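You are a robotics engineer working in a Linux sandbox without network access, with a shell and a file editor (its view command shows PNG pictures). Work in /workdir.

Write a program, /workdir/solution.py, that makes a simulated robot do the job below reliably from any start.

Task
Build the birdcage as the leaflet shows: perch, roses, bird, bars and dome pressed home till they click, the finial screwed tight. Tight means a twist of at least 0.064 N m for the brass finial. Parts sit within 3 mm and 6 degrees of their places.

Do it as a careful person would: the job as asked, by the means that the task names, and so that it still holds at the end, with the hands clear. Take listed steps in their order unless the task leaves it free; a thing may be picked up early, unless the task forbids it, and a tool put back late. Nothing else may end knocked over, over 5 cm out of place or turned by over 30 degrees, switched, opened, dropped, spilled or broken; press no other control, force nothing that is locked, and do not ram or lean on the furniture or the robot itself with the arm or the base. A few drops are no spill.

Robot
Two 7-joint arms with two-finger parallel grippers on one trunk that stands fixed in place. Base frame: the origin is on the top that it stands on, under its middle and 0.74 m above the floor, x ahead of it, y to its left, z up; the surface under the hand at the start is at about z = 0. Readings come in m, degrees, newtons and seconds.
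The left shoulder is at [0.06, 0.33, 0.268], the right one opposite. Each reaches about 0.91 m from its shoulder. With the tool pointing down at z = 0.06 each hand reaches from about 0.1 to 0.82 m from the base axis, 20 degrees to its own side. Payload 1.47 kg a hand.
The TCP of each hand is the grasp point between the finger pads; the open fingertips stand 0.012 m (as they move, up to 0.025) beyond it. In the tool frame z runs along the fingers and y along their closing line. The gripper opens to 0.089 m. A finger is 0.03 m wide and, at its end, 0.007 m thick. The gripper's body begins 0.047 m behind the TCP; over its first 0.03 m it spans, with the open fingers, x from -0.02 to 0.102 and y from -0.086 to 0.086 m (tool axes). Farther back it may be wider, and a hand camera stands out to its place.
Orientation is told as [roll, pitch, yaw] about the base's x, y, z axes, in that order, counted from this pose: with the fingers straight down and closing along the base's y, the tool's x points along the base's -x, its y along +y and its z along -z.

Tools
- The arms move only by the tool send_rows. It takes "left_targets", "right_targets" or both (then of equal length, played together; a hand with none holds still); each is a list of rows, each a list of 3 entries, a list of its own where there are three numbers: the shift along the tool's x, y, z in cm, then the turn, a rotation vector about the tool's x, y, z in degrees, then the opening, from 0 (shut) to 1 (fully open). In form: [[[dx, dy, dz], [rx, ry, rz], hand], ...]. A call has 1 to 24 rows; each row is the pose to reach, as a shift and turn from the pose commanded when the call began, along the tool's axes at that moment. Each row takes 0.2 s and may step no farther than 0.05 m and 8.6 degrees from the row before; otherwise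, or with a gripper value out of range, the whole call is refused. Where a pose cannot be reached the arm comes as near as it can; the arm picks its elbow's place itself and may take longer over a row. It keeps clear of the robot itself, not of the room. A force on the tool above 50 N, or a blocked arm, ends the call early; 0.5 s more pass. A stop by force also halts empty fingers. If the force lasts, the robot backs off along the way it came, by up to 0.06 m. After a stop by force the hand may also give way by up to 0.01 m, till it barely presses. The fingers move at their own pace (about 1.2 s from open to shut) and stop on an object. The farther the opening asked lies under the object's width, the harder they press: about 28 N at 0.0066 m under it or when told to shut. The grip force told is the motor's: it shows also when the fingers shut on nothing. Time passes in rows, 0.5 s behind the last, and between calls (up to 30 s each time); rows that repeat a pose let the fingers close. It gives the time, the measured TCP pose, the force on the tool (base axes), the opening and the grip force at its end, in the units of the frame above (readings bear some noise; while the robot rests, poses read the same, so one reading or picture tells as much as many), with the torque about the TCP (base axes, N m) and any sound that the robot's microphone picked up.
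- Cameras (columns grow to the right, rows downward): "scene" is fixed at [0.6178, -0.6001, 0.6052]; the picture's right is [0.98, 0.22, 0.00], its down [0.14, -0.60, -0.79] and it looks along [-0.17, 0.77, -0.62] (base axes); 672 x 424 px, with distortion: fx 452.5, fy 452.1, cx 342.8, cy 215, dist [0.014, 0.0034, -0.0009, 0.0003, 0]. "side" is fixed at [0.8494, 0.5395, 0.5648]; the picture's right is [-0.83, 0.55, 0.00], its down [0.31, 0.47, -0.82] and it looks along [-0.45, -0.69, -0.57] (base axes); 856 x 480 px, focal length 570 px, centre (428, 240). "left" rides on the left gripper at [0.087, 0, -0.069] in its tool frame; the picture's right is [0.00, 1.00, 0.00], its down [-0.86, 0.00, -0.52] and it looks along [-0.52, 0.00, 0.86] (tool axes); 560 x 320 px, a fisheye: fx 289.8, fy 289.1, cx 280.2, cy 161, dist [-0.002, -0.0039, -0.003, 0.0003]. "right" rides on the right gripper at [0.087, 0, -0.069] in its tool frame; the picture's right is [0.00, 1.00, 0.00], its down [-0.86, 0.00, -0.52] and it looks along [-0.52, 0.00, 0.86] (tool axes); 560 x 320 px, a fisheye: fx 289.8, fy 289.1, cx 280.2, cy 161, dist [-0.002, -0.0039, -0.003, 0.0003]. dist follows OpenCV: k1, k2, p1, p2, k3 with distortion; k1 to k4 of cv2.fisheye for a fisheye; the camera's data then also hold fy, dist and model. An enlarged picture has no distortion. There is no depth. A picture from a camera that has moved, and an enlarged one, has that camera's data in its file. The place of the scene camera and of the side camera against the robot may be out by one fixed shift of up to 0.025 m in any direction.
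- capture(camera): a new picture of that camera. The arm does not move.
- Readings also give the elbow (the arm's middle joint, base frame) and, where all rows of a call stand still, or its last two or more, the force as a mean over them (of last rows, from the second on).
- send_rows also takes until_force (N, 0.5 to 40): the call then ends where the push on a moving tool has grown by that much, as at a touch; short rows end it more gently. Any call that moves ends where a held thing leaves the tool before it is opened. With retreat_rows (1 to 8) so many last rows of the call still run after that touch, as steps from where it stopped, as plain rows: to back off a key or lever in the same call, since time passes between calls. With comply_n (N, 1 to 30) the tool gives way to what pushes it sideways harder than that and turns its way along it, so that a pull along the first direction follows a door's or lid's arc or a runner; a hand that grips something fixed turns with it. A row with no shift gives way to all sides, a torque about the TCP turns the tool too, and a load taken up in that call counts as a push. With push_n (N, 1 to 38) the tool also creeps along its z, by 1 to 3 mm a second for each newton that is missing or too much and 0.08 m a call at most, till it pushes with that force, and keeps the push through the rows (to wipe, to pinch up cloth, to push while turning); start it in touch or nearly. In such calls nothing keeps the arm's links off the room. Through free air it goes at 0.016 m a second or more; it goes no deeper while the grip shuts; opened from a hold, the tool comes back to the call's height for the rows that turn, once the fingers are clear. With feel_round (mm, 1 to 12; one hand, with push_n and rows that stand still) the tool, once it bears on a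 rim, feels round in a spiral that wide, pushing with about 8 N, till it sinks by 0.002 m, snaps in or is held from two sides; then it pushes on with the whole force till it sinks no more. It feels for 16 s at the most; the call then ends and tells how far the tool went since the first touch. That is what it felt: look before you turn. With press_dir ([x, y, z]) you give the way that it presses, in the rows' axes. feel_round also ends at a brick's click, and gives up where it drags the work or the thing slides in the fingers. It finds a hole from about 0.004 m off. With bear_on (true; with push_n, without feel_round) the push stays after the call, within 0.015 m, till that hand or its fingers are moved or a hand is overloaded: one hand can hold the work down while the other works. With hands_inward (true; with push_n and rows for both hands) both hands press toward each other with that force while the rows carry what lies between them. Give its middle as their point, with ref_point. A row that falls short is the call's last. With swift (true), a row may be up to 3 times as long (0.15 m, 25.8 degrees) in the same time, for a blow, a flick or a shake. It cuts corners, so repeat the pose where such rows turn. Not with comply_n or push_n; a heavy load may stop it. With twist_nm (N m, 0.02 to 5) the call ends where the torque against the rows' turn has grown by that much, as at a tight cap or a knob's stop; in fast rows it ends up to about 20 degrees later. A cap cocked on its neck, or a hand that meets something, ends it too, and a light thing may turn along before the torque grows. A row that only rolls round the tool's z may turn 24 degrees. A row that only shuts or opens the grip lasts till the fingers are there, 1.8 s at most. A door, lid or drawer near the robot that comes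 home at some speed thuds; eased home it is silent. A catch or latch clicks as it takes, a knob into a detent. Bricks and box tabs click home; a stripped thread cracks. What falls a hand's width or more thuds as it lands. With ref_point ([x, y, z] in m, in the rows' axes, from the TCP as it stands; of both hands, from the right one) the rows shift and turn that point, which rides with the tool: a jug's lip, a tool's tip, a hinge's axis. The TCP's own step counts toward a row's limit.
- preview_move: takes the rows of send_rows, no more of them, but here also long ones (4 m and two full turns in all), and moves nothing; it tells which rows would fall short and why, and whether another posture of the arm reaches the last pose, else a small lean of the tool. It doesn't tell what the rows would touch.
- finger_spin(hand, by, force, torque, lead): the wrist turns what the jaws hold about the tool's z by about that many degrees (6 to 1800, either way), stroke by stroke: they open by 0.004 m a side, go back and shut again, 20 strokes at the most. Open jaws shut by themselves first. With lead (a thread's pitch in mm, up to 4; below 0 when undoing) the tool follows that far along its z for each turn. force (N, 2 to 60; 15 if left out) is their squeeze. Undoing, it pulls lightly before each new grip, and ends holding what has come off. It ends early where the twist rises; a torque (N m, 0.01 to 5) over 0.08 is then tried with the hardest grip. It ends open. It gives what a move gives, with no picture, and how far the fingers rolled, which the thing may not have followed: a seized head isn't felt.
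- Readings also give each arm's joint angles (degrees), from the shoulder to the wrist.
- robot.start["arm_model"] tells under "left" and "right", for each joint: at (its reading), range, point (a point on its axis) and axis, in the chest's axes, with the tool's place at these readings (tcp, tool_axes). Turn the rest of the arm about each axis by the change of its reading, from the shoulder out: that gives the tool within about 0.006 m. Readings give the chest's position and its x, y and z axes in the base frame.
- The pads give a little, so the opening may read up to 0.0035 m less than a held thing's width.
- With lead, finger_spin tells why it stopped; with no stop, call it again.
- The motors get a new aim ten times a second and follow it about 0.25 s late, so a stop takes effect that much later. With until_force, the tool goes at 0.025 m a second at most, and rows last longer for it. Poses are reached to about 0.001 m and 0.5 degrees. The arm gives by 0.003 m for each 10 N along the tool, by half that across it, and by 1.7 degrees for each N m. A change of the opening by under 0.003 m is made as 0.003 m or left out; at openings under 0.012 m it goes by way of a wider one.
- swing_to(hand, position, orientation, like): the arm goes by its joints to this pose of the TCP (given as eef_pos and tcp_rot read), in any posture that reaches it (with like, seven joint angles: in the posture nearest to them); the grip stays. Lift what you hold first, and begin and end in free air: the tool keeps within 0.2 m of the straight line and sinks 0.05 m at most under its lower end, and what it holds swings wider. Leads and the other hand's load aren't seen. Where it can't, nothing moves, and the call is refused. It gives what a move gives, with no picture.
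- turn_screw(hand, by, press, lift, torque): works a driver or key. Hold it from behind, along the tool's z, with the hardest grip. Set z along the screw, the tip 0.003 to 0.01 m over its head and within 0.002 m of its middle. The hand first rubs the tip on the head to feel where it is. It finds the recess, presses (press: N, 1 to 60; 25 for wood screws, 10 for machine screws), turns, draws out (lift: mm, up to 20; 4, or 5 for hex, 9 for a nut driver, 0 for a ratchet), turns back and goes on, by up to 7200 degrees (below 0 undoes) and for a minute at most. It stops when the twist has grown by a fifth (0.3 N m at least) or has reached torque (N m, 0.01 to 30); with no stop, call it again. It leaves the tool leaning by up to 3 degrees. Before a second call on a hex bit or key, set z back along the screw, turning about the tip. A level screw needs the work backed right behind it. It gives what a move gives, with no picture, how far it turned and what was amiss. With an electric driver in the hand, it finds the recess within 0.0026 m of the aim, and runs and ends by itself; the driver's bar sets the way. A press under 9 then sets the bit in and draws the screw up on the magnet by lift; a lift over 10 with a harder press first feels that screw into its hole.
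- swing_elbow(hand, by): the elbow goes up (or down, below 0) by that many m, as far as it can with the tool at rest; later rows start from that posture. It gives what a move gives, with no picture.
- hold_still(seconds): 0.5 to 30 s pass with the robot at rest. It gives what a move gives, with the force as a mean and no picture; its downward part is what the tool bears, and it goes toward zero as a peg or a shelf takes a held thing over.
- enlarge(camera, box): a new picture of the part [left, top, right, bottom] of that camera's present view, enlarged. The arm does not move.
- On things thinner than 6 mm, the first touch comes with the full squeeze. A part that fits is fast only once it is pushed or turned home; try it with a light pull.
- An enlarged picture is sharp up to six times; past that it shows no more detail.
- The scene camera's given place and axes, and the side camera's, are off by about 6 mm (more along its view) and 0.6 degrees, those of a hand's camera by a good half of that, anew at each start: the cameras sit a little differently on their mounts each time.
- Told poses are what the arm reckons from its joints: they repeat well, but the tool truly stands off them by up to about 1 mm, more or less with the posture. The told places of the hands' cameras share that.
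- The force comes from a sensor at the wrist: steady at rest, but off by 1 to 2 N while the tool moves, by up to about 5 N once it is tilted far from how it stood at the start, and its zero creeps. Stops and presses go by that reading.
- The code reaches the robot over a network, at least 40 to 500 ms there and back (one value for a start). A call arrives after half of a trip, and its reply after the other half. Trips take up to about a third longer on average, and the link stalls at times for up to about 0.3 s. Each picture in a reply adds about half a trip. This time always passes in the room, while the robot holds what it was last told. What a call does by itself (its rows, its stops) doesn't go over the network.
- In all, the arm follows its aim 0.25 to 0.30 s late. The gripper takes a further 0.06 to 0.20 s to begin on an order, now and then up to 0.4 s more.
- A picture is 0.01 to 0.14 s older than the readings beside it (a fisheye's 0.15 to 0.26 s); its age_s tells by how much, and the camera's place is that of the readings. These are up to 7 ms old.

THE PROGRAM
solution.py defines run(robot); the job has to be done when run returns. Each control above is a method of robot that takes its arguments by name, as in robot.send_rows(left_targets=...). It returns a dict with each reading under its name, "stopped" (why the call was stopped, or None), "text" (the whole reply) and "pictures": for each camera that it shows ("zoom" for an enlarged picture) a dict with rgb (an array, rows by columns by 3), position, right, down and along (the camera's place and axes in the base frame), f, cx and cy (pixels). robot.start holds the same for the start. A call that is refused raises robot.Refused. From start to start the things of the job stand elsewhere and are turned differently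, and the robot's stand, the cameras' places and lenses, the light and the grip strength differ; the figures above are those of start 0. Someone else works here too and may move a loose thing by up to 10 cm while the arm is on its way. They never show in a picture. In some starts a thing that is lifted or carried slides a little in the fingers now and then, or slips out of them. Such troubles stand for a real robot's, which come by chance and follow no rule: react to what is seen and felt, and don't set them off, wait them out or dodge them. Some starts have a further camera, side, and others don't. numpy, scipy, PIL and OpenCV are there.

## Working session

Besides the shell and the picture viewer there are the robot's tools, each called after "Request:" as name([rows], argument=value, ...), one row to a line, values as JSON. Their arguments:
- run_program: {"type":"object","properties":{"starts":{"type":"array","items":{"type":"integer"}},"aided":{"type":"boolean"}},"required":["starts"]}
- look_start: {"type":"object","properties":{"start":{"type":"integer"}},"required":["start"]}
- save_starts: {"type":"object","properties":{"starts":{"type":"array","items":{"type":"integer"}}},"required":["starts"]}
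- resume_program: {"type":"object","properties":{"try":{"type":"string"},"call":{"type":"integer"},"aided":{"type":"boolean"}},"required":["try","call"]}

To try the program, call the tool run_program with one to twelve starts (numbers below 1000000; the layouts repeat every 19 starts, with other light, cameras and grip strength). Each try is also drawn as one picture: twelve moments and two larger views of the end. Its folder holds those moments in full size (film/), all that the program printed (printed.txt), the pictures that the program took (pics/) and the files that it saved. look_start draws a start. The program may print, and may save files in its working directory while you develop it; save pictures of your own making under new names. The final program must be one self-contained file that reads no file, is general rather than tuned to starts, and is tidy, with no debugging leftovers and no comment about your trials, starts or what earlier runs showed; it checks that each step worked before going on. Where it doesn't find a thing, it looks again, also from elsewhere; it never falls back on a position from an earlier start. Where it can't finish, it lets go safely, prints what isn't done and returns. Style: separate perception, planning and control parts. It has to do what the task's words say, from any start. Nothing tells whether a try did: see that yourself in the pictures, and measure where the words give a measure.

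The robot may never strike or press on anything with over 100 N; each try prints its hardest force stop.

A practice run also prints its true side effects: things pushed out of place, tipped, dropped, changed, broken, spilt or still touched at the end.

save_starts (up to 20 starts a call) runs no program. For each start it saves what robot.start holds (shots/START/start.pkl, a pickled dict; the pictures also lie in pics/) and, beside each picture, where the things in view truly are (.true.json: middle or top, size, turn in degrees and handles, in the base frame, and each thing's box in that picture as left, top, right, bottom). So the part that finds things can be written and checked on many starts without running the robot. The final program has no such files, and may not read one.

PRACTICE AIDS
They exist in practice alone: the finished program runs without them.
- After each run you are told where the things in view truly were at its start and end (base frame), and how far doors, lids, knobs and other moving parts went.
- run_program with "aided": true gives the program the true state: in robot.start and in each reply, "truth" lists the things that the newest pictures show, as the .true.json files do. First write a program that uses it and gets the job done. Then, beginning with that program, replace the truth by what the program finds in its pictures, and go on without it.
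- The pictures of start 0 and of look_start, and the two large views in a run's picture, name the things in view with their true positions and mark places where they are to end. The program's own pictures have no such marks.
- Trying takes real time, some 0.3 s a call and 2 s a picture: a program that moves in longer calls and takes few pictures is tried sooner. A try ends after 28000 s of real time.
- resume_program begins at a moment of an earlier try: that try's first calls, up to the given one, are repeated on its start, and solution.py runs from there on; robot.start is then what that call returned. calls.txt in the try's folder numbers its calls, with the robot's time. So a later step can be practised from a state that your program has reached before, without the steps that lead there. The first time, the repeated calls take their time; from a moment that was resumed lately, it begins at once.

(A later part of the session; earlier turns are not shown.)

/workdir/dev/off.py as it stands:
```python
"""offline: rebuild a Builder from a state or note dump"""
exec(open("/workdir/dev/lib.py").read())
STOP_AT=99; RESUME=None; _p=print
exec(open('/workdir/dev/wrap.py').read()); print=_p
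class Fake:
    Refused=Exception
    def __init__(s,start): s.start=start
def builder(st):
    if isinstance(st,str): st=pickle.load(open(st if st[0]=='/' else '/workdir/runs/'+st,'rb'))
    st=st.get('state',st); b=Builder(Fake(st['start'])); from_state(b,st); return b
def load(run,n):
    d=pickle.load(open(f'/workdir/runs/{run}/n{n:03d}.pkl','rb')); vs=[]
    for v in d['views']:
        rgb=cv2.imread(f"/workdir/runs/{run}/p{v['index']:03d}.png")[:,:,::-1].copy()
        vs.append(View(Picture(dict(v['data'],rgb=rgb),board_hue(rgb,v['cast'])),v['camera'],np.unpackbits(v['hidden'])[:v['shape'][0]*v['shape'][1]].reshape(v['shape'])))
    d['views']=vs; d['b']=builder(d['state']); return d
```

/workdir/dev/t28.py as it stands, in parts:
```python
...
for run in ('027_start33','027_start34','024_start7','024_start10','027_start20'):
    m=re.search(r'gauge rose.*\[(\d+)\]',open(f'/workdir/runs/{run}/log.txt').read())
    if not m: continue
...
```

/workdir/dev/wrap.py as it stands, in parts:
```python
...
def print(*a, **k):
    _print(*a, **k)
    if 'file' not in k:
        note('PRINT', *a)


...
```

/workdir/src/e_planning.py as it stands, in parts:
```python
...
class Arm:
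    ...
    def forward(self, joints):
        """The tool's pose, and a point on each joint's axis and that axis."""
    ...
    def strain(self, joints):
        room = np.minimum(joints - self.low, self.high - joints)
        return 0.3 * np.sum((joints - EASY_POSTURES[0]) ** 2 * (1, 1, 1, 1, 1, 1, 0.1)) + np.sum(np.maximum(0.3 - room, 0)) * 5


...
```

```bash
cd /workdir; for r in 52 56; do echo == $r; W=150 ./L 029_start$r | grep -v ' press \| step ' | sed -n 1,150p; done
```

```text
== 52
 43 45.3 4 calibrate right 0.9872513 [ 0.3798 -0.0001 0.028 ] [-1.06 1.32 -2.6 0.12 0.17 0.08] [001]
 55 66.6 5 calibrate left 0.98851764 [ 0.3803 -0.0002 0.028 ] [ 0.03 3.68 -1.96 0.13 -0.06 -0.16] [002]
 55 66.6 20 survey [003]
 60 91.5 22 inspect perch True 0.758 [ 0.3143 -0.1052 0.0207] [ 0.9866 -0.1206 -0.11 ] [004]
 60 91.5 25 pick right 54 False [ 0.2918 -0.0974 0.0419] [ 0.1226 -0.2726 -0.9543] 0.026
 66 103.4 25 inspect perch True 0.758 [ 0.3144 -0.1056 0.0205] [ 0.9876 -0.1168 -0.1045] [005]
 66 103.4 27 pick right 54 False [ 0.2918 -0.0978 0.0416] [ 0.1289 -0.2725 -0.9535] 0.023
 70 109.3 27 inspect perch True 0.758 [ 0.3143 -0.1056 0.0205] [ 0.9881 -0.1151 -0.1019] [006]
 70 109.3 31 pick right 56 False [ 0.2975 -0.0981 0.0424] [ 0.1319 -0.2725 -0.9531] 0.023
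 74 116.6 31 inspect perch True 0.758 [ 0.3143 -0.1055 0.0207] [ 0.9871 -0.1156 -0.1107] [007]
 74 116.6 31 PRINT There is no room to take the perch.
 80 128.8 33 inspect perch True 0.7513 [ 0.3139 -0.105 0.0209] [ 0.9848 -0.1247 -0.1212] [008]
 80 128.8 33 pick right 54 False [ 0.2917 -0.097 0.0424] [ 0.1108 -0.2719 -0.9559] 0.03
 86 138.3 34 inspect perch True 0.7513 [ 0.3145 -0.1052 0.0207] [ 0.9866 -0.1178 -0.1131] [009]
 86 138.3 34 pick right 54 False [ 0.2921 -0.0974 0.042 ] [ 0.1204 -0.2717 -0.9548] 0.026
 90 142.7 34 inspect perch True 0.7513 [ 0.3142 -0.1057 0.0207] [ 0.9861 -0.1207 -0.1144] [010]
 94 149.7 34 grasp 0 0.0177 28.1 [-0.6 0. 0.1]
 104 168.5 37 handover 0.73541635 [-0.63 0.14 2.31 0.23 2.39 -0.97] [011]
 108 175.8 37 grasp 0 0.0135 27.9 [ 1.7 -0.2 0.5]
 117 196.4 37 DROP perch [0.5204 0.009 0.1682] [ 0.0028 -0.4232 -0.906 ]
 118 197.6 37 send_rows None ['heard: thud'] 
 118 197.6 37 PRINT The perch was dropped on purpose.
 151 228.2 47 survey [012]
 156 256.6 59 inspect perch True 0.6958 [0.5001 0.0144 0.0212] [-0.1478 -0.9799 -0.1342] [013]
 156 256.6 64 pick left 6 False [0.5028 0.0256 0.0419] [-0.0293 0.1399 -0.9897] 0.03
 160 267.7 64 inspect perch True 0.6958 [0.5012 0.0152 0.0197] [-0.1764 -0.9817 -0.0711] [014]
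 164 274.9 64 grasp 0 0.018 28 [ 0. 0.5 -0.2]
 172 286.9 66 handover 0.77225196 [ 0.37 -0.03 0.04 1.65 0.98 0.09] [015]
 176 294.0 66 grasp 0 0.0132 27.6 [ 0.4 0.5 -0.4]
 190 318.7 67 gauge perch 0.7051151 [-1.06 -0.31 -0.09 0.34 0.08 0.41] [-0.0301 -0.0469 0.0066 0.0002 -0.0001 0. ] [016]
 197 330.1 68 sight 0.982395 [ 0.5639 -0.1659 -0.2582 0.0794 0.0562 0.2235] [017]
 197 330.1 68 ready
 199 334.8 68 peck [0. 0. 0.] 5.99 [-0.3 0.2 0.2] [ 0.23 -0.43 4.01]
 210 347.2 68 send_rows None ['heard: snap'] 
 211 348.9 68 pressed True [-0.1688 -0.5577 0.5096]
 218 362.3 69 inspect rose True 0.8147 [0.5634 0.1944 0.027 ] [0. 0. 1.] [018]
 221 366.6 69 inspect rose True 0.8147 [0.5652 0.1956 0.0223] [0. 0. 1.] [019]
 221 366.6 69 pick left 1 True [0.5652 0.1956 0.0466] [ 0. 0. -1.] 0.0437
 225 372.5 70 inspect rose True 0.8147 [0.5649 0.1957 0.0228] [0. 0. 1.] [020]
 229 380.3 70 grasp 0.0297 0.0297 0.1 [-0.6 0.3 -0.4]
 230 381.4 70 grasp 0.0251 0.0252 0.7 [-0.3 0.3 -0.2]
 231 383.0 70 grasp 0.0206 0.0243 11.8 [-1. 0.3 0.7]
 232 384.5 70 PRINT The fingers did not close on the rose.
 237 394.6 70 inspect rose True 0.6755 [0.5602 0.1934 0.0205] [-0.0848 -0.6444 0.76 ] [021]
 240 398.9 71 inspect rose True 0.6755 [0.5601 0.1933 0.0201] [-0. -0.65 0.76] [022]
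 240 398.9 71 pick left 2 True [0.5604 0.1805 0.0411] [ 0. 0.65 -0.76] 0.0437
 245 407.6 71 inspect rose True 0.6755 [0.5598 0.1935 0.0201] [-0. -0.65 0.76] [023]
 249 414.8 71 grasp 0.0297 0.03 0 [-0.4 0.1 -0.3]
 250 416.1 71 grasp 0.0254 0.0285 8.2 [-0.5 0.2 -0.5]
 263 440.9 72 gauge rose 0.9394104 [-0.94 1.49 -2.13 -5.05 -1.4 0.36] [-0.003 -0.001 0.0079 -0. -0. 0. ] [024]
 268 451.1 73 DROP rose [ 0.3992 -0.0202 0.1091] [ 0.0842 0.0295 -0.996 ]
 269 452.4 73 PRINT The rose was dropped on purpose.
 302 480.6 81 survey [025]
 307 515.6 101 inspect rose True 0.7433 [0.5597 0.1291 0.027 ] [0. 0. 1.] [026]
 310 519.9 101 inspect rose True 0.7433 [0.562 0.1306 0.0215] [0. 0. 1.] [027]
 310 519.9 112 pick left 6 True [0.572 0.1306 0.0457] [ 0. 0. -1.] 0.0437
 314 536.2 113 inspect rose True 0.7433 [0.5616 0.1301 0.023 ] [0. 0. 1.] [028]
 318 543.5 113 grasp 0.0297 0.0312 4.4 [-0.5 0.2 -0.7]
 319 544.6 113 grasp 0.0266 0.0312 12.6 [-0.8 0.6 -1. ]
 331 565.0 114 gauge rose 0.9563087 [-0.4099 0.211 0.5913 -0.6257 0.3742 -0.0973] [-0.0015 -0. 0.0248 -0.0001 -0. 0. ] [029]
 339 579.7 114 sight 0.9627962 [ 1.13 -1.37 -0.5 0.17 0.07 -3.19] [030]
 339 579.7 114 ready
 341 584.1 114 peck [0. 0. 0.] -1.751 [-0.3 0. -2.1] [ 0.99 -0.53 10.72]
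 344 588.7 114 peck [0. 0. 0.] 0.1489 [-0.2 -0.1 0.9] [ 0.79 -0.43 8.82]
 347 593.2 114 peck [0.6 0. 0. ] 0.1489 [-0.4 0.2 1.4] [ 1.39 -0.13 8.82]
 350 597.7 114 peck [-0.6 0. 0. ] 0.04888 [0.2 0.4 1.7] [0.39 0.47 8.92]
 353 601.9 114 peck [0.3 0.5196 0. ] -0.05112 [0. 0.3 1.3] [1.79 1.57 9.02]
 356 606.2 114 peck [-0.3 -0.5196 0. ] 0.1489 [ 0.1 -0.4 1. ] [0.89 0.57 8.82]
 359 610.7 114 peck [-0.3 0.5196 0. ] 0.2489 [-0.3 0.3 1.7] [1.39 1.47 8.72]
 362 615.0 114 peck [ 0.3 -0.5196 0. ] 0.1489 [0. 0.4 1. ] [1.79 0.57 8.82]
 365 619.6 114 peck [1.3 0. 0. ] 0.04888 [0.3 0.1 1.9] [3.39 1.27 8.92]
 368 623.8 114 peck [-1.3 0. 0. ] 0.1489 [ 0.1 -0.4 1.5] [0.89 1.87 8.82]
 371 628.3 114 peck [0.65 1.13 0. ] 0.04888 [ 0.1 -0.3 1.2] [2.69 2.77 8.92]
 374 632.8 114 peck [-0.65 -1.13 0. ] -0.05112 [0.3 0. 1. ] [1.69 0.97 9.02]
 377 637.1 115 peck [-0.65 1.13 0. ] -0.05112 [ 0.2 -0.7 1.5] [1.59 4.07 9.02]
 380 641.4 115 peck [ 0.65 -1.13 0. ] -0.05112 [-0.3 -0.1 1.7] [3.09 1.77 9.02]
 382 643.4 115 PRINT The rose did not find its seat.
 394 666.2 115 gauge rose 0.3645414 [-7.19 -1.69 -0.77 0.32 -2.22 0.05] [ 0.0386 -0.002 0.003 0. 0.0001 0. ] [031]
 394 666.2 115 PRINT The rose is not to be made out in the fingers.
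 432 714.1 124 survey [032]
 437 735.2 130 inspect rose True 0.7347 [0.518 0.2876 0.0205] [-0.1682 -0.6278 0.76 ] [033]
 440 739.5 131 inspect rose True 0.7347 [0.5175 0.2875 0.0202] [-0. -0.65 0.76] [034]
 440 739.5 133 pick left 13 True [0.5181 0.2782 0.043 ] [-0.0107 0.5382 -0.8428] 0.0437
 444 749.8 133 inspect rose True 0.7347 [0.5175 0.2878 0.0199] [-0. -0.65 0.76] [035]
 448 756.8 133 grasp 0.0297 0.0297 0.1 [-0.1 0.2 0.7]
 449 758.2 133 grasp 0.0251 0.0285 9.2 [-0.3 0.3 0.9]
 464 785.7 135 gauge rose 0.8363757 [ 0.15 1.55 -1.34 -4.93 -1.22 0.77] [-0.0054 -0.0003 0.0088 -0. -0. 0. ] [036]
 464 785.7 135 PRINT There is no room to fit the rose.
 502 833.9 144 survey [037]
 507 857.9 152 inspect rose True 0.5949 [0.529 0.2873 0.0204] [0.325 0.5629 0.76 ] [038]
 510 862.3 153 inspect rose True 0.5949 [0.5293 0.2878 0.0196] [0.3957 0.5157 0.76 ] [039]
 510 862.3 156 pick left True False [0.5254 0.2808 0.0408] [-0. -0. -1.] 0.042
 514 872.5 157 inspect rose True 0.5949 [0.5293 0.2874 0.0204] [0.3957 0.5157 0.76 ] [040]
 518 879.8 157 grasp 0.032 0.0324 0.1 [0.1 0.3 1.1]
 519 881.1 157 grasp 0.0278 0.0315 9.6 [-0.1 0.1 0.9]
 528 906.6 164 inspect rose True 0.8159 [0.5296 0.2805 0.0205] [-0.6005 -0.2487 0.76 ] [041]
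 531 910.9 164 inspect rose True 0.8159 [0.5295 0.281 0.0202] [-0.5157 -0.3957 0.76 ] [042]
 531 910.9 166 pick left True False [0.5253 0.2785 0.0369] [ 0. 0. -1.] 0.042
 535 919.3 167 inspect rose True 0.8159 [0.5297 0.2804 0.0207] [-0.5629 -0.325 0.76 ] [043]
 539 926.8 167 grasp 0.032 0.0315 0.1 [0.5 0.3 0.7]
 540 928.2 167 grasp 0.0269 0.0312 12.1 [0.3 0.3 0.9]
 547 949.5 173 PRINT The right hand has no room.
 579 973.8 179 survey [044]
 580 985.1 185 PRINT The right hand has no room.
 581 992.0 191 PRINT The right hand has no room.
 613 1020.6 197 survey [045]
 614 1032.8 203 PRINT The right hand has no room.
 615 1036.3 203 PRINT Not fitted: rose, rose, bird, bar, bar, bar, bar, bar, bar, bar, bar, ring, dome, finial.
 615 1036.3 203 PRINT built 1 time 1036 cpu 203
== 56
 43 50.3 4 calibrate right 0.9869638 [ 0.3797 -0.0007 0.028 ] [ 0.4 0.52 -8.35 -0.19 0.13 0.18] [001]
 55 71.1 5 calibrate left 0.98965794 [ 0.38 -0.0004 0.028 ] [-0.1586 0.8904 0.1868 -0.0539 0.1477 0.0653] [002]
 55 71.1 17 survey [003]
 60 93.5 18 inspect perch True 0.6867 [ 0.5248 -0.0853 0.0408] [-0.0097 0.0021 1. ] [004]
 60 93.5 18 pick right 0 True [ 0.5245 -0.0853 0.0733] [ 0.0097 -0.0021 -1. ] 0.026
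 64 102.0 18 inspect perch True 0.6867 [ 0.5249 -0.0856 0.0405] [-0.0096 -0.0011 1. ] [005]
 68 109.9 18 grasp 0 0.0132 27.9 [ 0.1 -0.1 -0.1]
 80 132.2 19 gauge perch 0.7356972 [-0.37 -0. -1.23 0.14 -0.33 -0.66] [-0.0119 -0.0339 0.0183 0.0001 -0. -0.0001] [006]
 87 146.2 20 sight 0.9823347 [-0.4465 -0.1183 0.1342 0.041 0.1342 0.0479] [007]
 87 146.2 20 ready
 89 151.2 20 peck [0. 0. 0.] 6.879 [-0.1 -0.1 0.4] [ 0.3 -0.06 3.12]
 102 166.9 20 send_rows None ['heard: snap'] 
 103 168.9 20 pressed True [ 0.1461 0.0907 -0.3795]
 111 181.9 20 inspect rose True 0.8369 [0.5584 0.1399 0.027 ] [0. 0. 1.] [008]
 114 186.5 21 inspect rose True 0.8369 [0.5608 0.1413 0.0213] [0. 0. 1.] [009]
 114 186.5 21 pick left 1 True [0.5608 0.1413 0.0456] [ 0. 0. -1.] 0.0437
 118 192.2 21 inspect rose True 0.8369 [0.5605 0.1413 0.0222] [0. 0. 1.] [010]
 122 199.7 21 grasp 0.0297 0.0319 5.3 [0. 0.1 0.1]
 123 201.4 21 grasp 0.02665 0.0319 15.5 [0. 0.1 0.3]
 132 219.5 22 swing_to stopped (left hand): the held thing left the tool; the commanded pose is now the measured one ['heard: thud'] 
 132 219.5 22 PRINT The rose slipped out of the fingers.
 165 251.6 30 survey [011]
 169 267.0 33 inspect rose True 0.7863 [ 0.552 -0.0176 0.027 ] [0. 0. 1.] [012]
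 172 275.2 33 inspect rose True 0.7863 [ 0.5551 -0.0175 0.0211] [0. 0. 1.] [013]
 172 275.2 33 pick right 1 True [ 0.5551 -0.0175 0.0454] [ 0. 0. -1.] 0.0437
 176 282.2 34 inspect rose True 0.7863 [ 0.5546 -0.0173 0.0222] [0. 0. 1.] [014]
 180 289.5 34 grasp 0.0297 0.03 1.8 [-0.7 -0.3 2.1]
 181 291.4 34 send_rows stopped in row 1 (right hand): the held thing left the tool; the commanded pose is now the measured one [] 
 181 291.4 34 grasp 0.0254 0.026 0 [-0.2 -0.1 0. ]
 182 292.8 34 grasp 0.0214 0.0244 11 [-0.3 -0.2 1.1]
 183 294.2 34 PRINT The fingers did not close on the rose.
 217 329.1 41 survey [015]
 222 351.9 49 inspect rose True 0.6637 [ 0.5565 -0.0157 0.0205] [0.0848 0.6444 0.76 ] [016]
 225 356.5 49 inspect rose True 0.6637 [ 0.5573 -0.0159 0.0195] [0. 0.65 0.76] [017]
 225 356.5 52 pick left True False [ 0.5722 -0.0037 0.0442] [-0.183 -0.183 -0.9659] 0.035
 229 365.8 52 inspect rose True 0.6637 [ 0.5571 -0.016 0.0195] [0.0848 0.6444 0.76 ] [018]
 233 373.7 52 send_rows stopped in row 1 (left hand): the held thing left the tool; the commanded pose is now the measured one [] 
 233 373.7 52 grasp 0.025 0.0241 1.8 [0.6 0.2 1.9]
 234 375.1 52 grasp 0.0195 0.0221 10 [0.5 0.2 2. ]
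 235 376.2 52 send_rows stopped in row 3 (left hand): the held thing left the tool; the commanded pose is now the measured one [] 
 235 376.2 52 PRINT The rose slipped out of the fingers.
 267 404.9 60 survey [019]
 272 426.5 66 inspect rose True 0.7088 [ 0.5535 -0.0172 0.0205] [0.325 0.5629 0.76 ] [020]
 275 433.1 66 inspect rose True 0.7088 [ 0.5538 -0.017 0.0194] [0.0848 0.6444 0.76 ] [021]
 275 433.1 69 pick left True False [ 0.5711 -0.0086 0.0442] [-0.2241 -0.1294 -0.9659] 0.035
 279 444.2 69 inspect rose True 0.7088 [ 0.5535 -0.0174 0.0203] [0.1682 0.6278 0.76 ] [022]
 283 452.1 69 grasp 0.025 0.0252 0.1 [-0.2 -0.1 -0.5]
 284 453.3 69 grasp 0.0206 0.0224 3.9 [-0.5 0. 2.1]
 285 455.1 69 grasp 0.01755 0.0204 10.5 [0. 0.1 3.6]
 286 456.1 69 send_rows stopped in row 3 (left hand): the held thing left the tool; the commanded pose is now the measured one [] 
 286 456.1 69 PRINT The rose slipped out of the fingers.
 318 488.8 78 survey [023]
 323 511.8 85 inspect rose True 0.692 [ 0.5519 -0.0146 0.0205] [-0.1682 0.6278 0.76 ] [024]
 326 516.4 85 inspect rose True 0.692 [ 0.5526 -0.0149 0.0193] [-0.1682 0.6278 0.76 ] [025]
 326 516.4 88 pick left True False [0.5639 0.0011 0.044 ] [-0.1294 -0.2241 -0.9659] 0.035
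 330 527.3 88 inspect rose True 0.692 [ 0.5518 -0.0155 0.0206] [0. 0.65 0.76] [026]
 330 527.3 91 pick left True False [ 0.5666 -0.0033 0.0454] [-0.183 -0.183 -0.9659] 0.035
 334 538.0 92 inspect rose True 0.692 [ 0.552 -0.0158 0.0209] [0. 0.65 0.76] [027]
 338 545.6 92 grasp 0.025 0.0252 0.9 [-0.1 0. -0.2]
 339 547.0 92 grasp 0.0206 0.0221 2.7 [0.4 0.7 2. ]
 340 548.2 92 grasp 0.0175 0.0204 11.7 [0.1 1.4 3.6]
 341 549.3 92 send_rows stopped in row 3 (left hand): the held thing left the tool; the commanded pose is now the measured one [] 
 341 549.3 92 PRINT The rose slipped out of the fingers.
 373 578.8 99 survey [028]
 378 601.4 107 inspect rose True 0.7607 [ 0.5499 -0.0157 0.0205] [-0.2487 0.6005 0.76 ] [029]
 381 606.0 107 inspect rose True 0.7607 [ 0.5507 -0.0155 0.0199] [-0.325 0.5629 0.76 ] [030]
 381 606.0 110 pick right True False [ 0.5318 -0.0123 0.0446] [ 0.25 -0.067 -0.9659] 0.035
 386 619.6 111 inspect rose True 0.7607 [ 0.5508 -0.0157 0.0194] [-0.2487 0.6005 0.76 ] [031]
 390 627.2 111 grasp 0.025 0.0252 1.4 [-1.8 -2.4 1.6]
 391 628.4 111 grasp 0.0206 0.0235 11.3 [-4.9 -4.5 3.4]
 392 629.6 111 send_rows stopped in row 3 (right hand): the held thing left the tool; the commanded pose is now the measured one [] 
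 392 629.6 111 PRINT The rose slipped out of the fingers.
 426 666.0 119 survey [032]
 431 688.5 125 inspect rose True 0.7046 [ 0.548 -0.0169 0.0205] [-0.1682 0.6278 0.76 ] [033]
 434 693.1 125 inspect rose True 0.7046 [ 0.5491 -0.017 0.0191] [-0.2487 0.6005 0.76 ] [034]
 434 693.1 128 pick right True False [ 0.5365 -0.0175 0.0439] [ 0.2588 -0. -0.9659] 0.034
 439 706.4 129 inspect rose True 0.7046 [ 0.5488 -0.0174 0.0201] [-0.1682 0.6278 0.76 ] [035]
 443 714.4 129 grasp 0.024 0.0241 0 [ 0. -0.2 0.1]
 444 716.3 129 grasp 0.0195 0.0216 9.2 [-0.2 -0.1 2.4]
 445 718.1 129 grasp 0.01645 0.0213 15.5 [ 0. -0.1 3. ]
 446 719.8 129 send_rows stopped in row 5 (right hand): the held thing left the tool; the commanded pose is now the measured one [] 
 446 719.8 129 PRINT The rose slipped out of the fingers.
 479 755.7 138 survey [036]
 484 777.8 143 inspect rose True 0.6321 [ 0.5466 -0.0035 0.022 ] [ 0. 0. -1.] [037]
 487 782.4 143 inspect rose True 0.6321 [ 0.5475 -0.0039 0.0205] [ 0. 0. -1.] [038]
 487 782.4 226 pick left 22 False [ 0.5527 -0.0009 0.048 ] [ 0. 0. -1.] 0.0158
 491 819.9 226 inspect rose True 0.6321 [ 0.5478 -0.0037 0.0197] [ 0. 0. -1.] [039]
 494 826.5 226 reach touched 2.244 [-0.4 -0.1 1.1]
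 496 829.1 226 grasp 0 0.0039 25.6 [ 0.1 -0.6 2. ]
 499 847.4 240 refused swing_to was refused: it found no way there; nothing moved
 500 847.4 240 refused swing_to was refused: it found no way there; nothing moved
 502 850.5 241 refused swing_to was refused: it found no way there; nothing moved
 504 852.3 241 refused swing_to was refused: it found no way there; nothing moved
 504 852.3 241 PRINT The left hand has no way to its aim.
 521 871.3 242 DROP rose [0.4166 0.4254 0.2674] [ 0.0017 -0.003 -1. ]
 522 872.7 242 send_rows None ['heard: thud'] 
 522 872.7 242 PRINT The rose was dropped on purpose.
 522 872.7 242 PRINT Not fitted: rose, rose, bird, bar, bar, bar, bar, bar, bar, bar, bar, ring, dome, finial.
 522 872.7 242 PRINT built 1 time 873 cpu 242
```

```bash
cd /workdir; for f in runs/0{1,2}*/log.txt; do grep -H -B3 'held thing left\|slipped out' $f | grep 'held thing left\|slipped out' | tr -s ' ' | cut -c1-150; done | sed 's/runs\///; s/\/log.txt//' | head -80
```

```text
018_start4: 95 173.5 171 swing_to stopped (left hand): the held thing left the tool; the commanded pose is now the measured one [] 
018_start4: 95 173.5 171 PRINT Fitting the perch: the perch slipped out of the fingers.
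020_start18: 205 371.1 8 swing_to stopped (right hand): the held thing left the tool; the commanded pose is now the measured one ['heard:
020_start18: 205 371.1 8 PRINT Fitting the bird: the bird slipped out of the fingers.
023_start18: 620 1107.0 63 swing_to stopped (right hand): the held thing left the tool; the commanded pose is now the measured one [] 
023_start18: 620 1107.0 63 PRINT Fitting the bar: the bar slipped out of the fingers.
023_start7: 240 465.1 32 send_rows stopped in row 8 (left hand): the held thing left the tool; the commanded pose is now the measured one
023_start7: 240 465.1 32 PRINT Fitting the rose: the rose slipped out of the fingers.
023_start7: 241 466.5 32 send_rows stopped in row 2 (left hand): the held thing left the tool; the commanded pose is now the measured one
023_start7: raise Loss(f'the {lost.kind.name} slipped out of the fingers')
023_start7:<run_path>.Loss: the rose slipped out of the fingers
023_start7:<run_path>.Mishap: the left hand was stopped: stopped in row 2 (left hand): the held thing left the tool; the commanded pose i
024_start10: 559 846.2 58 swing_to stopped (right hand): the held thing left the tool; the commanded pose is now the measured one [] 
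024_start10: 559 846.2 58 PRINT The bar slipped out of the fingers.
024_start10: 862 1282.7 91 swing_to stopped (left hand): the held thing left the tool; the commanded pose is now the measured one ['heard
024_start10: 862 1282.7 91 PRINT The finial slipped out of the fingers.
027_start32: 175 321.4 76 swing_to stopped (right hand): the held thing left the tool; the commanded pose is now the measured one ['heard
027_start32: 175 321.4 76 PRINT The rose slipped out of the fingers.
028_start38: 222 338.7 63 send_rows stopped in row 1 (left hand): the held thing left the tool; the commanded pose is now the measured on
028_start39: 154 285.5 34 swing_to stopped (right hand): the held thing left the tool; the commanded pose is now the measured one [] 
028_start39: 154 285.5 34 PRINT The rose slipped out of the fingers.
028_start39: 207 376.6 54 swing_to stopped (left hand): the held thing left the tool; the commanded pose is now the measured one [] 
028_start39: 207 376.6 54 PRINT The rose slipped out of the fingers.
028_start46: 161 261.0 33 swing_to stopped (left hand): the held thing left the tool; the commanded pose is now the measured one [] 
028_start46: 161 261.0 33 PRINT The perch slipped out of the fingers.
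028_start47: 145 241.9 40 send_rows stopped in row 6 (right hand): the held thing left the tool; the commanded pose is now the measured o
028_start47: 145 241.9 40 PRINT The rose slipped out of the fingers.
029_start53: 138 232.3 28 swing_to stopped (left hand): the held thing left the tool; the commanded pose is now the measured one [] 
029_start53: 138 232.3 28 PRINT The rose slipped out of the fingers.
029_start56: 132 219.5 22 swing_to stopped (left hand): the held thing left the tool; the commanded pose is now the measured one ['heard:
029_start56: 132 219.5 22 PRINT The rose slipped out of the fingers.
029_start56: 181 291.4 34 send_rows stopped in row 1 (right hand): the held thing left the tool; the commanded pose is now the measured o
029_start56: 233 373.7 52 send_rows stopped in row 1 (left hand): the held thing left the tool; the commanded pose is now the measured on
029_start56: 235 376.2 52 send_rows stopped in row 3 (left hand): the held thing left the tool; the commanded pose is now the measured on
029_start56: 235 376.2 52 PRINT The rose slipped out of the fingers.
029_start56: 286 456.1 69 send_rows stopped in row 3 (left hand): the held thing left the tool; the commanded pose is now the measured on
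029_start56: 286 456.1 69 PRINT The rose slipped out of the fingers.
029_start56: 341 549.3 92 send_rows stopped in row 3 (left hand): the held thing left the tool; the commanded pose is now the measured on
029_start56: 341 549.3 92 PRINT The rose slipped out of the fingers.
029_start56: 392 629.6 111 send_rows stopped in row 3 (right hand): the held thing left the tool; the commanded pose is now the measured 
029_start56: 392 629.6 111 PRINT The rose slipped out of the fingers.
029_start56: 446 719.8 129 send_rows stopped in row 5 (right hand): the held thing left the tool; the commanded pose is now the measured 
029_start56: 446 719.8 129 PRINT The rose slipped out of the fingers.
029_start58: 125 213.3 51 swing_to stopped (left hand): the held thing left the tool; the commanded pose is now the measured one ['heard:
029_start58: 125 213.3 51 PRINT The perch slipped out of the fingers.
029_start58: 304 503.9 82 swing_to stopped (left hand): the held thing left the tool; the commanded pose is now the measured one [] 
029_start58: 304 503.9 82 PRINT The rose slipped out of the fingers.
```

```bash
cd /workdir; for r in 58 63 68; do echo == $r; W=150 ./L 029_start$r | grep -v ' press \| step \|calibrate\|ready' | awk '/No rose/{n++} n<2' ; done | cut -c1-140
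```

```text
== 58
 55 72.0 20 survey [003]
 60 98.3 22 inspect perch True 0.8239 [ 0.4433 -0.1196 0.0217] [ 0.2252 -0.9617 -0.1562] [004]
 60 98.3 22 pick right 5 False [ 0.4404 -0.1029 0.0436] [-0.0834 0.1407 -0.9865] 0.03
 64 104.3 22 inspect perch True 0.8239 [ 0.4443 -0.12 0.0198] [ 0.189 -0.9791 -0.0753] [005]
 68 112.3 22 grasp 0 0.018 28.1 [ 0. -0.1 0.4]
 71 121.2 24 DROP perch [0.4594 0.0112 0.1116] [ 0.0008 0.7084 -0.7059]
 72 122.6 24 PRINT The perch was dropped on purpose.
 106 157.5 33 survey [006]
 111 179.0 37 inspect perch True 0.8014 [0.4531 0.0152 0.0212] [ 0.1087 0.9851 -0.1332] [007]
 111 179.0 44 pick left True False [0.4598 0.0439 0.0376] [-0. -0. -1.] 0.027
 115 191.8 44 inspect perch True 0.8014 [0.4532 0.0144 0.0203] [ 0.1346 0.9879 -0.0767] [008]
 115 191.8 50 pick left True False [0.4604 0.043 0.038 ] [-0. -0. -1.] 0.027
 119 201.5 50 inspect perch True 0.8014 [0.4531 0.0144 0.0202] [ 0.1345 0.9879 -0.0772] [009]
 123 208.9 50 grasp 0 0.014 27.7 [0.1 0.3 0.2]
 124 210.7 50 PRINT The perch cannot be set down the way it is held.
 125 213.3 51 swing_to stopped (left hand): the held thing left the tool; the commanded pose is now the measured one ['heard: thud'] 
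 125 213.3 51 PRINT The perch slipped out of the fingers.
 157 244.8 60 survey [010]
 162 263.1 62 inspect perch True 0.6958 [0.5409 0.2011 0.0195] [ 0.0989 0.9931 -0.0631] [011]
 162 263.1 62 pick left 5 False [0.5399 0.1822 0.0397] [-0.0558 -0.0578 -0.9968] 0.03
 166 270.1 63 inspect perch True 0.6958 [0.541 0.2007 0.0199] [ 0.0921 0.9925 -0.0807] [012]
 170 277.3 63 grasp 0 0.0176 28.2 [-0.3 0.1 0.3]
 179 293.3 64 handover 0.63986456 [ 0.83 -0.23 -0.36 0.12 1.61 0.03] [013]
 183 301.1 64 grasp 0 0.013 27.7 [-1.3 -1.9 2.1]
 197 328.6 65 gauge perch 0.74630076 [ 1.62 0.8 -1.95 -1.46 0.72 -0.47] [ 0.0266 -0.0294 0.0062 0.0001 0.0001 0.0001] [014]
 204 341.7 66 sight 0.99077904 [-0.2 1.38 -0.45 -0. 0.02 -2.33] [015]
 206 346.7 66 peck [0. 0. 0.] 6.11 [0. 0. 0.1] [-0.2 -0.27 3.89]
 219 362.2 66 send_rows None ['heard: snap'] 
 220 364.2 66 pressed True [-0.3746 -0.6119 0.0901]
 228 377.9 67 inspect rose True 0.7944 [0.5375 0.0114 0.022 ] [0. 0. 1.] [016]
 231 384.3 67 inspect rose True 0.7944 [0.5377 0.0115 0.0224] [0. 0. 1.] [017]
 231 384.3 68 pick left 1 True [0.5377 0.0115 0.0466] [ 0. 0. -1.] 0.0437
 235 390.5 68 inspect rose True 0.7944 [0.5379 0.0115 0.0226] [0. 0. 1.] [018]
 239 398.0 68 grasp 0.0297 0.0299 1.1 [-0.1 -0.1 0.1]
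 240 399.2 68 grasp 0.0253 0.0295 11.4 [-0.1 -0.1 0.2]
 250 419.4 69 DROP rose [0.5201 0.003 0.1566] [ 0.0048 -0.4217 -0.9067]
 251 420.7 69 PRINT The rose was dropped on purpose.
 284 455.0 76 survey [019]
 289 473.5 80 inspect rose True 0.6747 [ 0.4837 -0.0127 0.0205] [-0.1682 -0.6278 0.76 ] [020]
 292 478.1 80 inspect rose True 0.6747 [ 0.4832 -0.0126 0.0207] [-0.0848 -0.6444 0.76 ] [021]
 292 478.1 81 pick left 4 True [ 0.4824 -0.0231 0.0437] [ 0.0848 0.6444 -0.76 ] 0.0437
 296 487.5 82 inspect rose True 0.6747 [ 0.4831 -0.0129 0.0209] [-0.0848 -0.6444 0.76 ] [022]
 300 495.2 82 grasp 0.0297 0.031 3.9 [ 0. -0.5 0.1]
 301 496.4 82 grasp 0.0264 0.0302 8.5 [-0.5 -0.6 0.7]
 304 503.9 82 swing_to stopped (left hand): the held thing left the tool; the commanded pose is now the measured one [] 
 304 503.9 82 PRINT The rose slipped out of the fingers.
 336 537.0 91 survey [023]
 336 537.0 91 PRINT No rose is to be seen.
 368 576.5 99 survey [024]
 373 595.1 102 inspect rose True 0.5556 [0.527 0.0307 0.0221] [ 0. 0. -1.] [025]
 376 599.9 103 inspect rose True 0.5556 [0.5279 0.0305 0.0208] [ 0. 0. -1.] [026]
 376 599.9 178 pick left 22 False [0.5294 0.0247 0.0484] [ 0. 0. -1.] 0.0158
 380 635.0 179 inspect rose True 0.5556 [0.528 0.0306 0.0205] [ 0. 0. -1.] [027]
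 384 642.7 179 grasp 0 0.004 25.7 [-1.9 -0.8 4.4]
 392 665.7 189 handover 0 [0. 0. 0. 0. 0. 0.] [028]
 392 665.7 189 PRINT The rose is not to be made out in the fingers.
 431 719.5 197 survey [029]
== 63
 55 58.3 19 survey [003]
 59 85.5 25 inspect perch True 0.7422 [0.3555 0.0898 0.0213] [-0.3538 0.9254 -0.1356] [004]
 59 85.5 28 pick left 61 False [0.3657 0.0821 0.0442] [-0.3214 0.0181 -0.9468] 0.03
 64 95.5 28 inspect perch True 0.7422 [0.3563 0.0892 0.0196] [-0.3844 0.9214 -0.0574] [005]
 64 95.5 30 pick left 61 False [0.3621 0.078 0.0427] [-0.1194 0.1701 -0.9782] 0.03
 68 100.7 30 inspect perch True 0.7422 [0.3567 0.0893 0.0195] [-0.3828 0.9217 -0.0629] [006]
 72 107.1 30 grasp 0 0.0176 28 [-0.3 -0.2 0.4]
 80 118.5 31 handover 0.77665824 [-1.25 -0.03 0.33 -0.83 0.26 0.54] [007]
 84 124.7 31 grasp 0 0.0137 27.5 [ 0.2 -0.4 0.3]
 100 150.8 32 gauge perch 0.6777032 [-0.27 -0.29 0.09 0.27 1.03 1.63] [-0.0059 -0.0369 0.0143 0.0002 -0. 0. ] [008]
 107 162.8 32 sight 0.985297 [-0.6155 -0.9361 0.2082 0.0527 0.0162 0.14 ] [009]
 109 167.1 32 peck [0. 0. 0.] 6.623 [-0.3 0.1 -0.3] [-0.16 -0.29 3.37]
 122 180.1 32 send_rows None ['heard: snap'] 
 123 181.9 32 pressed True [-0.1731 -0.3321 -0.4232]
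 131 197.0 37 inspect rose True 0.8097 [0.5241 0.0563 0.027 ] [0. 0. 1.] [010]
 134 200.9 37 inspect rose True 0.8097 [0.5245 0.0562 0.0263] [0. 0. 1.] [011]
 134 200.9 37 pick left 1 True [0.5245 0.0562 0.0505] [ 0. 0. -1.] 0.0437
 138 206.3 37 inspect rose True 0.8097 [0.5245 0.0559 0.0264] [0. 0. 1.] [012]
 142 212.8 37 grasp 0.0297 0.03 0.1 [0. 0.3 0.1]
 143 213.8 37 grasp 0.0254 0.0296 13.6 [0.2 0.3 0.1]
 157 237.2 38 gauge rose 0.9738331 [ 0.89 -1.01 0.17 0.41 0.77 -0.09] [-0.0057 -0.0001 0.0275 -0. -0. 0. ] [013]
 165 248.8 39 sight 0.98135996 [ 0.4434 0.8958 0.1128 -0.1273 -0.1579 -0.3002] [014]
 167 253.1 39 peck [0. 0. 0.] 6.818 [ 0.5 0. -0.1] [-0.12 -0.14 2.18]
 172 258.1 39 send_rows None ['heard: snap'] 
 173 259.1 39 pressed True [-0.4712 0.5441 -0.4176]
 182 277.9 44 inspect rose True 0.7246 [0.3018 0.1798 0.0271] [0. 0. 1.] [015]
 186 286.4 45 inspect rose True 0.7246 [0.3038 0.1799 0.0225] [0. 0. 1.] [016]
 186 286.4 49 pick right 18 True [0.3067 0.1807 0.0485] [ 0.2662 0.0713 -0.9613] 0.0437
 191 297.2 49 inspect rose True 0.7246 [0.3039 0.1797 0.0226] [0. 0. 1.] [017]
 195 303.6 49 grasp 0.0297 0.0304 12.8 [ 0.2 0.4 -0.4]
 196 304.9 49 grasp 0.0258 0.0304 13.4 [ 0.1 0.4 -0.4]
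 213 332.9 50 gauge rose 0.9410749 [-0.5252 -0.3643 -0.0164 0.2322 0.0497 0.3082] [-0.0022 0.0003 0.0217 0. -0. 0. ] [018]
 218 345.4 51 DROP rose [0.3995 0.0224 0.1097] [ 0.1485 0.2302 -0.9617]
 219 346.6 51 PRINT The rose was dropped on purpose.
 252 370.2 59 survey [019]
 252 370.2 59 PRINT No rose is to be seen.
 284 399.5 66 survey [020]
== 68
 55 68.9 21 survey [003]
 61 99.2 26 inspect perch True 0.7842 [ 0.264 -0.0978 0.0085] [-0.0506 0.9969 -0.0601] [004]
 61 99.2 31 pick right True False [ 0.2706 -0.0981 0.0241] [ 0. -0. -1.] 0.063
 66 111.4 31 inspect perch True 0.7842 [ 0.2641 -0.0982 0.0084] [-0.0517 0.9971 -0.056 ] [005]
 70 119.4 31 grasp 0 0.0512 27.4 [0.1 0.2 0.2]
 71 121.1 32 PRINT The perch cannot be set down the way it is held.
 110 171.4 40 survey [006]
 115 188.6 41 inspect perch True 0.7222 [0.4564 0.0944 0.02 ] [-0.772 0.6301 -0.0836] [007]
 115 188.6 41 pick left 5 False [0.4711 0.0833 0.0406] [ 0.0446 -0.0775 -0.996 ] 0.03
 119 196.4 41 inspect perch True 0.7222 [0.456 0.0941 0.0195] [-0.7789 0.6255 -0.0461] [008]
 123 204.0 42 grasp 0 0.0172 28.3 [-0.4 0.3 -0.1]
 131 217.9 43 handover 0.6590926 [ 1.26 0.1 -1.45 0.4 2.08 0.89] [009]
 135 225.4 43 grasp 0 0.0132 27.3 [0.1 0.2 0.5]
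 144 246.7 44 DROP perch [0.4695 0.0715 0.1081] [ 0.0015 0.4223 -0.9065]
 145 248.0 44 PRINT The perch was dropped on purpose.
 178 280.4 53 survey [010]
 183 297.0 54 inspect perch True 0.6468 [0.4473 0.0835 0.0204] [-0.6923 0.7162 -0.0881] [011]
 183 297.0 54 pick left 5 False [0.4605 0.0708 0.0411] [ 0.0352 -0.0885 -0.9955] 0.03
 187 304.0 55 inspect perch True 0.6468 [0.4476 0.0829 0.02 ] [-0.6972 0.7153 -0.0477] [012]
 191 311.5 55 grasp 0 0.0181 28 [-0.2 -0.2 0. ]
 199 324.6 56 handover 0.6586542 [ 0.81 0.02 -0.51 0.82 1.81 -0.35] [013]
 203 331.9 56 grasp 0 0.0132 27.8 [0. 0.2 0.4]
 217 359.1 57 gauge perch 0.7236291 [ 0.8 0.03 -1.08 -0.16 0.16 -0.24] [-0.0401 -0.0563 -0.0096 0.0003 -0.0002 0. ] [014]
 224 372.0 58 sight 0.9912547 [-0.9052 0.603 -0.0578 0.0378 0.0113 0.7193] [015]
 226 376.8 58 peck [0. 0. 0.] 7.109 [-0.1 0.1 -0.2] [-0.1 -0.08 2.89]
 237 389.5 58 send_rows None ['heard: snap'] 
 238 391.4 58 pressed True [-0.1161 -0.2016 0.5914]
 245 404.6 61 inspect rose True 0.7747 [0.5499 0.0543 0.027 ] [0. 0. 1.] [016]
 248 408.9 61 inspect rose True 0.7747 [0.5526 0.0556 0.0212] [0. 0. 1.] [017]
 248 408.9 61 pick left 1 True [0.5526 0.0556 0.0455] [ 0. 0. -1.] 0.0437
 252 414.6 61 inspect rose True 0.7747 [0.5524 0.0554 0.0218] [0. 0. 1.] [018]
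 256 421.5 61 grasp 0.0297 0.03 0.1 [ 0.6 -0.1 -0.3]
 257 422.9 62 grasp 0.0254 0.0295 10.3 [ 0.3 0. -0.2]
 265 440.2 62 DROP rose [ 0.4702 -0.0773 0.2308] [-0.0022 -0.4247 -0.9053]
 266 441.6 62 send_rows None ['heard: thud'] 
 266 441.6 62 PRINT The rose was dropped on purpose.
 299 473.4 70 survey [019]
 304 490.3 72 inspect rose True 0.849 [0.3836 0.0971 0.027 ] [0. 0. 1.] [020]
 309 497.6 73 inspect rose True 0.849 [0.3859 0.097 0.0221] [0. 0. 1.] [021]
 309 497.6 75 pick left 9 True [0.3866 0.0943 0.0461] [-0.036 0.1344 -0.9903] 0.0437
 313 504.7 76 inspect rose True 0.849 [0.3858 0.097 0.0221] [0. 0. 1.] [022]
 317 512.1 76 grasp 0.0297 0.0316 3.6 [ 0.1 -0.3 0.2]
 318 513.5 76 grasp 0.02665 0.0312 11.4 [0.3 0.1 0.3]
 333 537.6 77 gauge rose 0.9820482 [ 0.2733 0.2923 -0.2948 -0.0712 0.5596 0.0388] [ 0.0019 0. 0.0223 -0. 0. 0. ] [023]
 341 549.8 78 sight 0.9722795 [-0.2263 -0.3719 -0.0949 -0.0069 -0.032 -0.7235] [024]
 343 554.6 78 peck [0. 0. 0.] 6.535 [-0.2 -0.8 -0.1] [0.12 0.09 2.47]
 354 571.0 78 pressed False [-0.01 0.11 1.76]
 363 585.2 78 send_rows None ['heard: snap'] 
 364 586.1 78 tamped True [0.0402 0.1897 0.8071]
 365 587.9 78 PRINT No rose is to be seen.
 398 619.5 86 survey [025]
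```

```bash
cd /workdir; python3 -c "
import cv2,numpy as np
a=cv2.imread('runs/029_start58/n028_handover.jpg'); print(a.shape); b=cv2.imread('runs/029_start58/n027_inspect.jpg'); print(b.shape)
f=lambda im:cv2.resize(im,None,fx=1200/im.shape[1],fy=1200/im.shape[1],interpolation=cv2.INTER_AREA)
cv2.imwrite('v/a.png',np.vstack([f(a),f(b)]))"; grep -n 'route' runs/029_start58/log.txt | awk -F'[: ]+' '$2>=384 && $2<=392' | cut -c1-200;  grep 'route\|refused' runs/029_start56/log.txt | tail -12 | cut -c1-200
```

```text
(560, 1120, 3)
(560, 1680, 3)
345: 386  655.4   188 route left [0.5296 0.0248 0.093 ] [0.4606 0.0274 0.2736] [0.4606 0.0274 0.2736] [ 51.   8. -43. 136. 100.  89.  33.]
346: 387  659.1   188 route right [ 0.42 -0.42  0.3 ] [ 0.4599 -0.0713  0.28  ] [ 0.4599 -0.0713  0.28  ] [ 38.   6. -37. 136.  93.  92.  29.]
349: 392  665.7   189 route right [ 0.4599 -0.0713  0.28  ] [ 0.42 -0.42  0.3 ] [ 0.42 -0.42  0.3 ] [ 37. -29. -41. 125. -19.  79. -56.]
 498  847.4   240 route left [ 0.553  -0.0007  0.0955] [0.457  0.0297 0.2745] [0.457  0.0297 0.2745] [111. -73. -86. 141.  42.  22.  88.]
 499  847.4   240 refused swing_to was refused: it found no way there; nothing moved
 499  847.4   240 route left [ 0.553  -0.0007  0.0955] [0.457  0.0297 0.3195] [0.457  0.0297 0.2745] [109. -69. -80. 140.  45.  23.  93.]
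 500  847.4   240 refused swing_to was refused: it found no way there; nothing moved
 500  847.4   241 route left [ 0.553  -0.0007  0.1405] [0.457  0.0297 0.2745] [0.457  0.0297 0.2745] [111. -73. -86. 141.  42.  22.  88.]
 502  850.5   241 refused swing_to was refused: it found no way there; nothing moved
 502  850.5   241 route left [ 0.553  -0.0007  0.0955] [0.457  0.0297 0.3645] [0.457  0.0297 0.2745] [107. -65. -74. 138.  47.  25.  98.]
 504  852.3   241 refused swing_to was refused: it found no way there; nothing moved
 504  852.3   242 route left [ 0.553  -0.0007  0.0955] [0.3801 0.4783 0.267 ] [0.3801 0.4783 0.267 ] [  41.  -34.  -68.  123.   -2.   83. -109.]
 509  858.3   242 route left [0.3801 0.4783 0.267 ] [0.3801 0.2983 0.267 ] [0.3801 0.2983 0.267 ] [ 39. -41. -45. 141.   4.  69. -89.]
 514  862.4   242 route left [0.3801 0.2983 0.267 ] [0.3801 0.1483 0.267 ] [0.3801 0.1483 0.267 ] [ 50. -35. -31. 145.  14.  55. -76.]
 520  869.5   242 route left [0.3801 0.1483 0.267 ] [0.42   0.4201 0.3   ] [0.42   0.4201 0.3   ] [ 37. -29. -41. 125. -19.  79. -56.]
```

View /workdir/v/a.png

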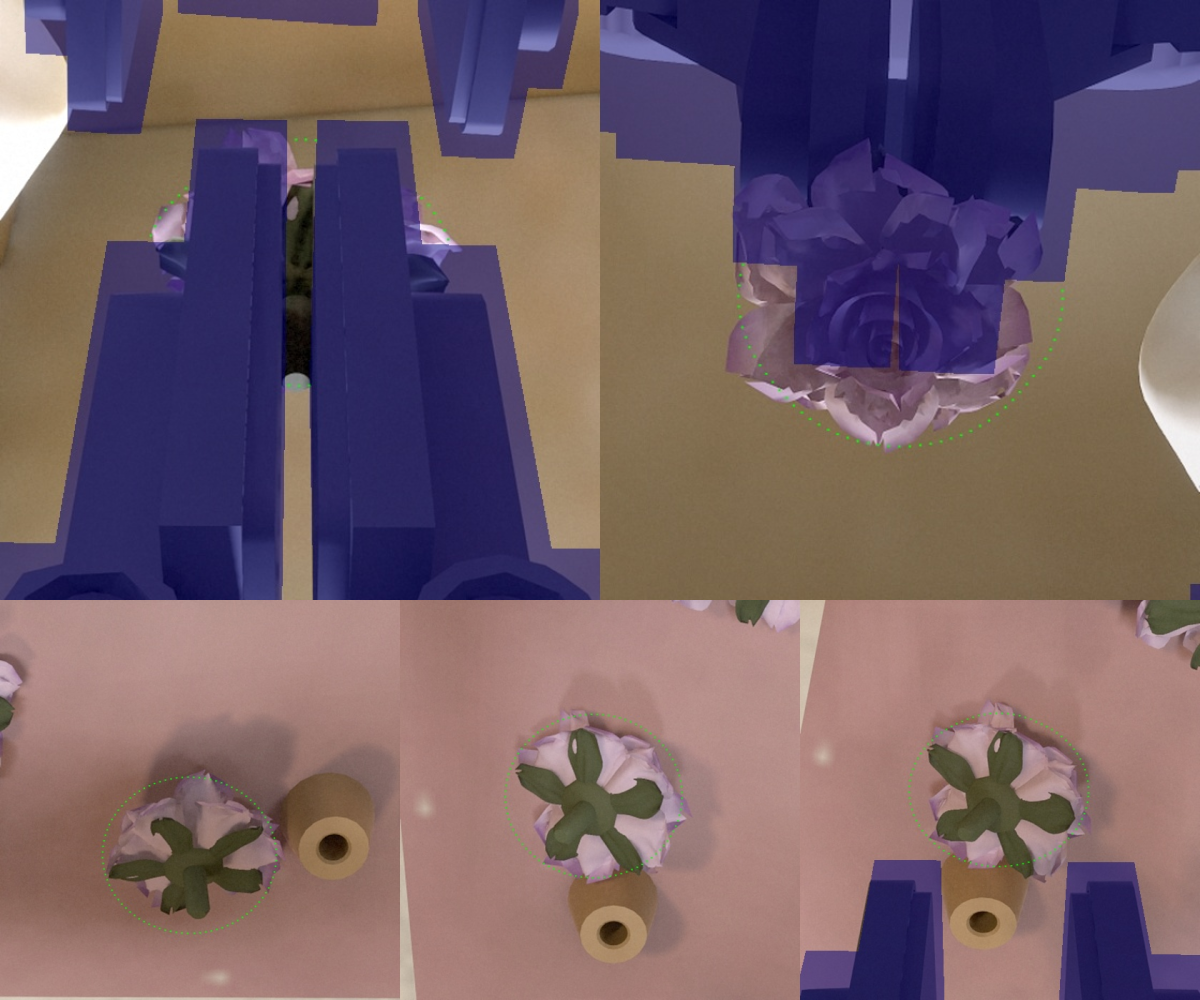

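```bash
cd /workdir; ls runs/029_start56/state* | tail -3; grep -h refused runs/*/log.txt | wc -l; for f in runs/*/log.txt; do grep -B1 'refused' $f | grep route | sed "s|^|$f |" | tr -s ' ' | cut -c1-190; done | head -20; cat > dev/t35.py <<'E'
exec(open("/workdir/dev/off.py").read())
b=builder('029_start56/state_0479.pkl'); h=b.hands[0]
print(np.degrees(h.arm.low),np.degrees(h.arm.high))
for j in ([111,-73,-86,141,42,22,88],[51,8,-43,136,100,89,33],[37,-29,-41,125,-19,79,-56]):
    t,p,d=h.arm.forward(np.radians(j)); print(p[[1,3,5]].round(3).tolist(),t[:3,2].round(2),t[:3,0].round(2),h.arm.strain(np.radians(j)))
E
python3 dev/t35.py
```

```text
runs/029_start56/state_0446.pkl
runs/029_start56/state_0479.pkl
runs/029_start56/state_0504.pkl
10
runs/029_start53/log.txt 397 652.0 72 route left [0.4997 0.1221 0.0891] [0.46 0.0272 0.1727] [0.46 0.0272 0.1727] [ 60. 4. -36. 132. 68. 47. -115.]
runs/029_start53/log.txt 398 652.0 73 route left [0.4997 0.1221 0.0891] [0.46 0.0272 0.2177] [0.46 0.0272 0.1727] [ 58. -2. -34. 131. 59. 47. -107.]
runs/029_start53/log.txt 399 652.0 73 route left [0.4997 0.1221 0.1341] [0.46 0.0272 0.1727] [0.46 0.0272 0.1727] [ 60. 4. -36. 132. 68. 47. -115.]
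runs/029_start56/log.txt 498 847.4 240 route left [ 0.553 -0.0007 0.0955] [0.457 0.0297 0.2745] [0.457 0.0297 0.2745] [111. -73. -86. 141. 42. 22. 88.]
runs/029_start56/log.txt 499 847.4 240 route left [ 0.553 -0.0007 0.0955] [0.457 0.0297 0.3195] [0.457 0.0297 0.2745] [109. -69. -80. 140. 45. 23. 93.]
runs/029_start56/log.txt 500 847.4 241 route left [ 0.553 -0.0007 0.1405] [0.457 0.0297 0.2745] [0.457 0.0297 0.2745] [111. -73. -86. 141. 42. 22. 88.]
runs/029_start56/log.txt 502 850.5 241 route left [ 0.553 -0.0007 0.0955] [0.457 0.0297 0.3645] [0.457 0.0297 0.2745] [107. -65. -74. 138. 47. 25. 98.]
[-169. -110. -169.    3. -169.  -89. -169.] [169. 112. 169. 175. 169. 172. 169.]
[[0.06, 0.33, 0.268], [0.209, 0.572, 0.357], [0.389, 0.274, 0.312]] [-0.01 -1.    0.  ] [-0.47  0.   -0.88] 1.8093726423974872
[[0.06, 0.33, 0.268], [0.137, 0.291, 0.553], [0.41, 0.273, 0.332]] [ 0. -1. -0.] [ 0.09  0.   -1.  ] 1.0956997204501973
[[0.06, 0.33, 0.268], [-0.005, 0.422, 0.543], [0.346, 0.424, 0.546]] [-0.01  0.   -1.  ] [ 0.5  -0.86 -0.01] 0.2359200992764101
```

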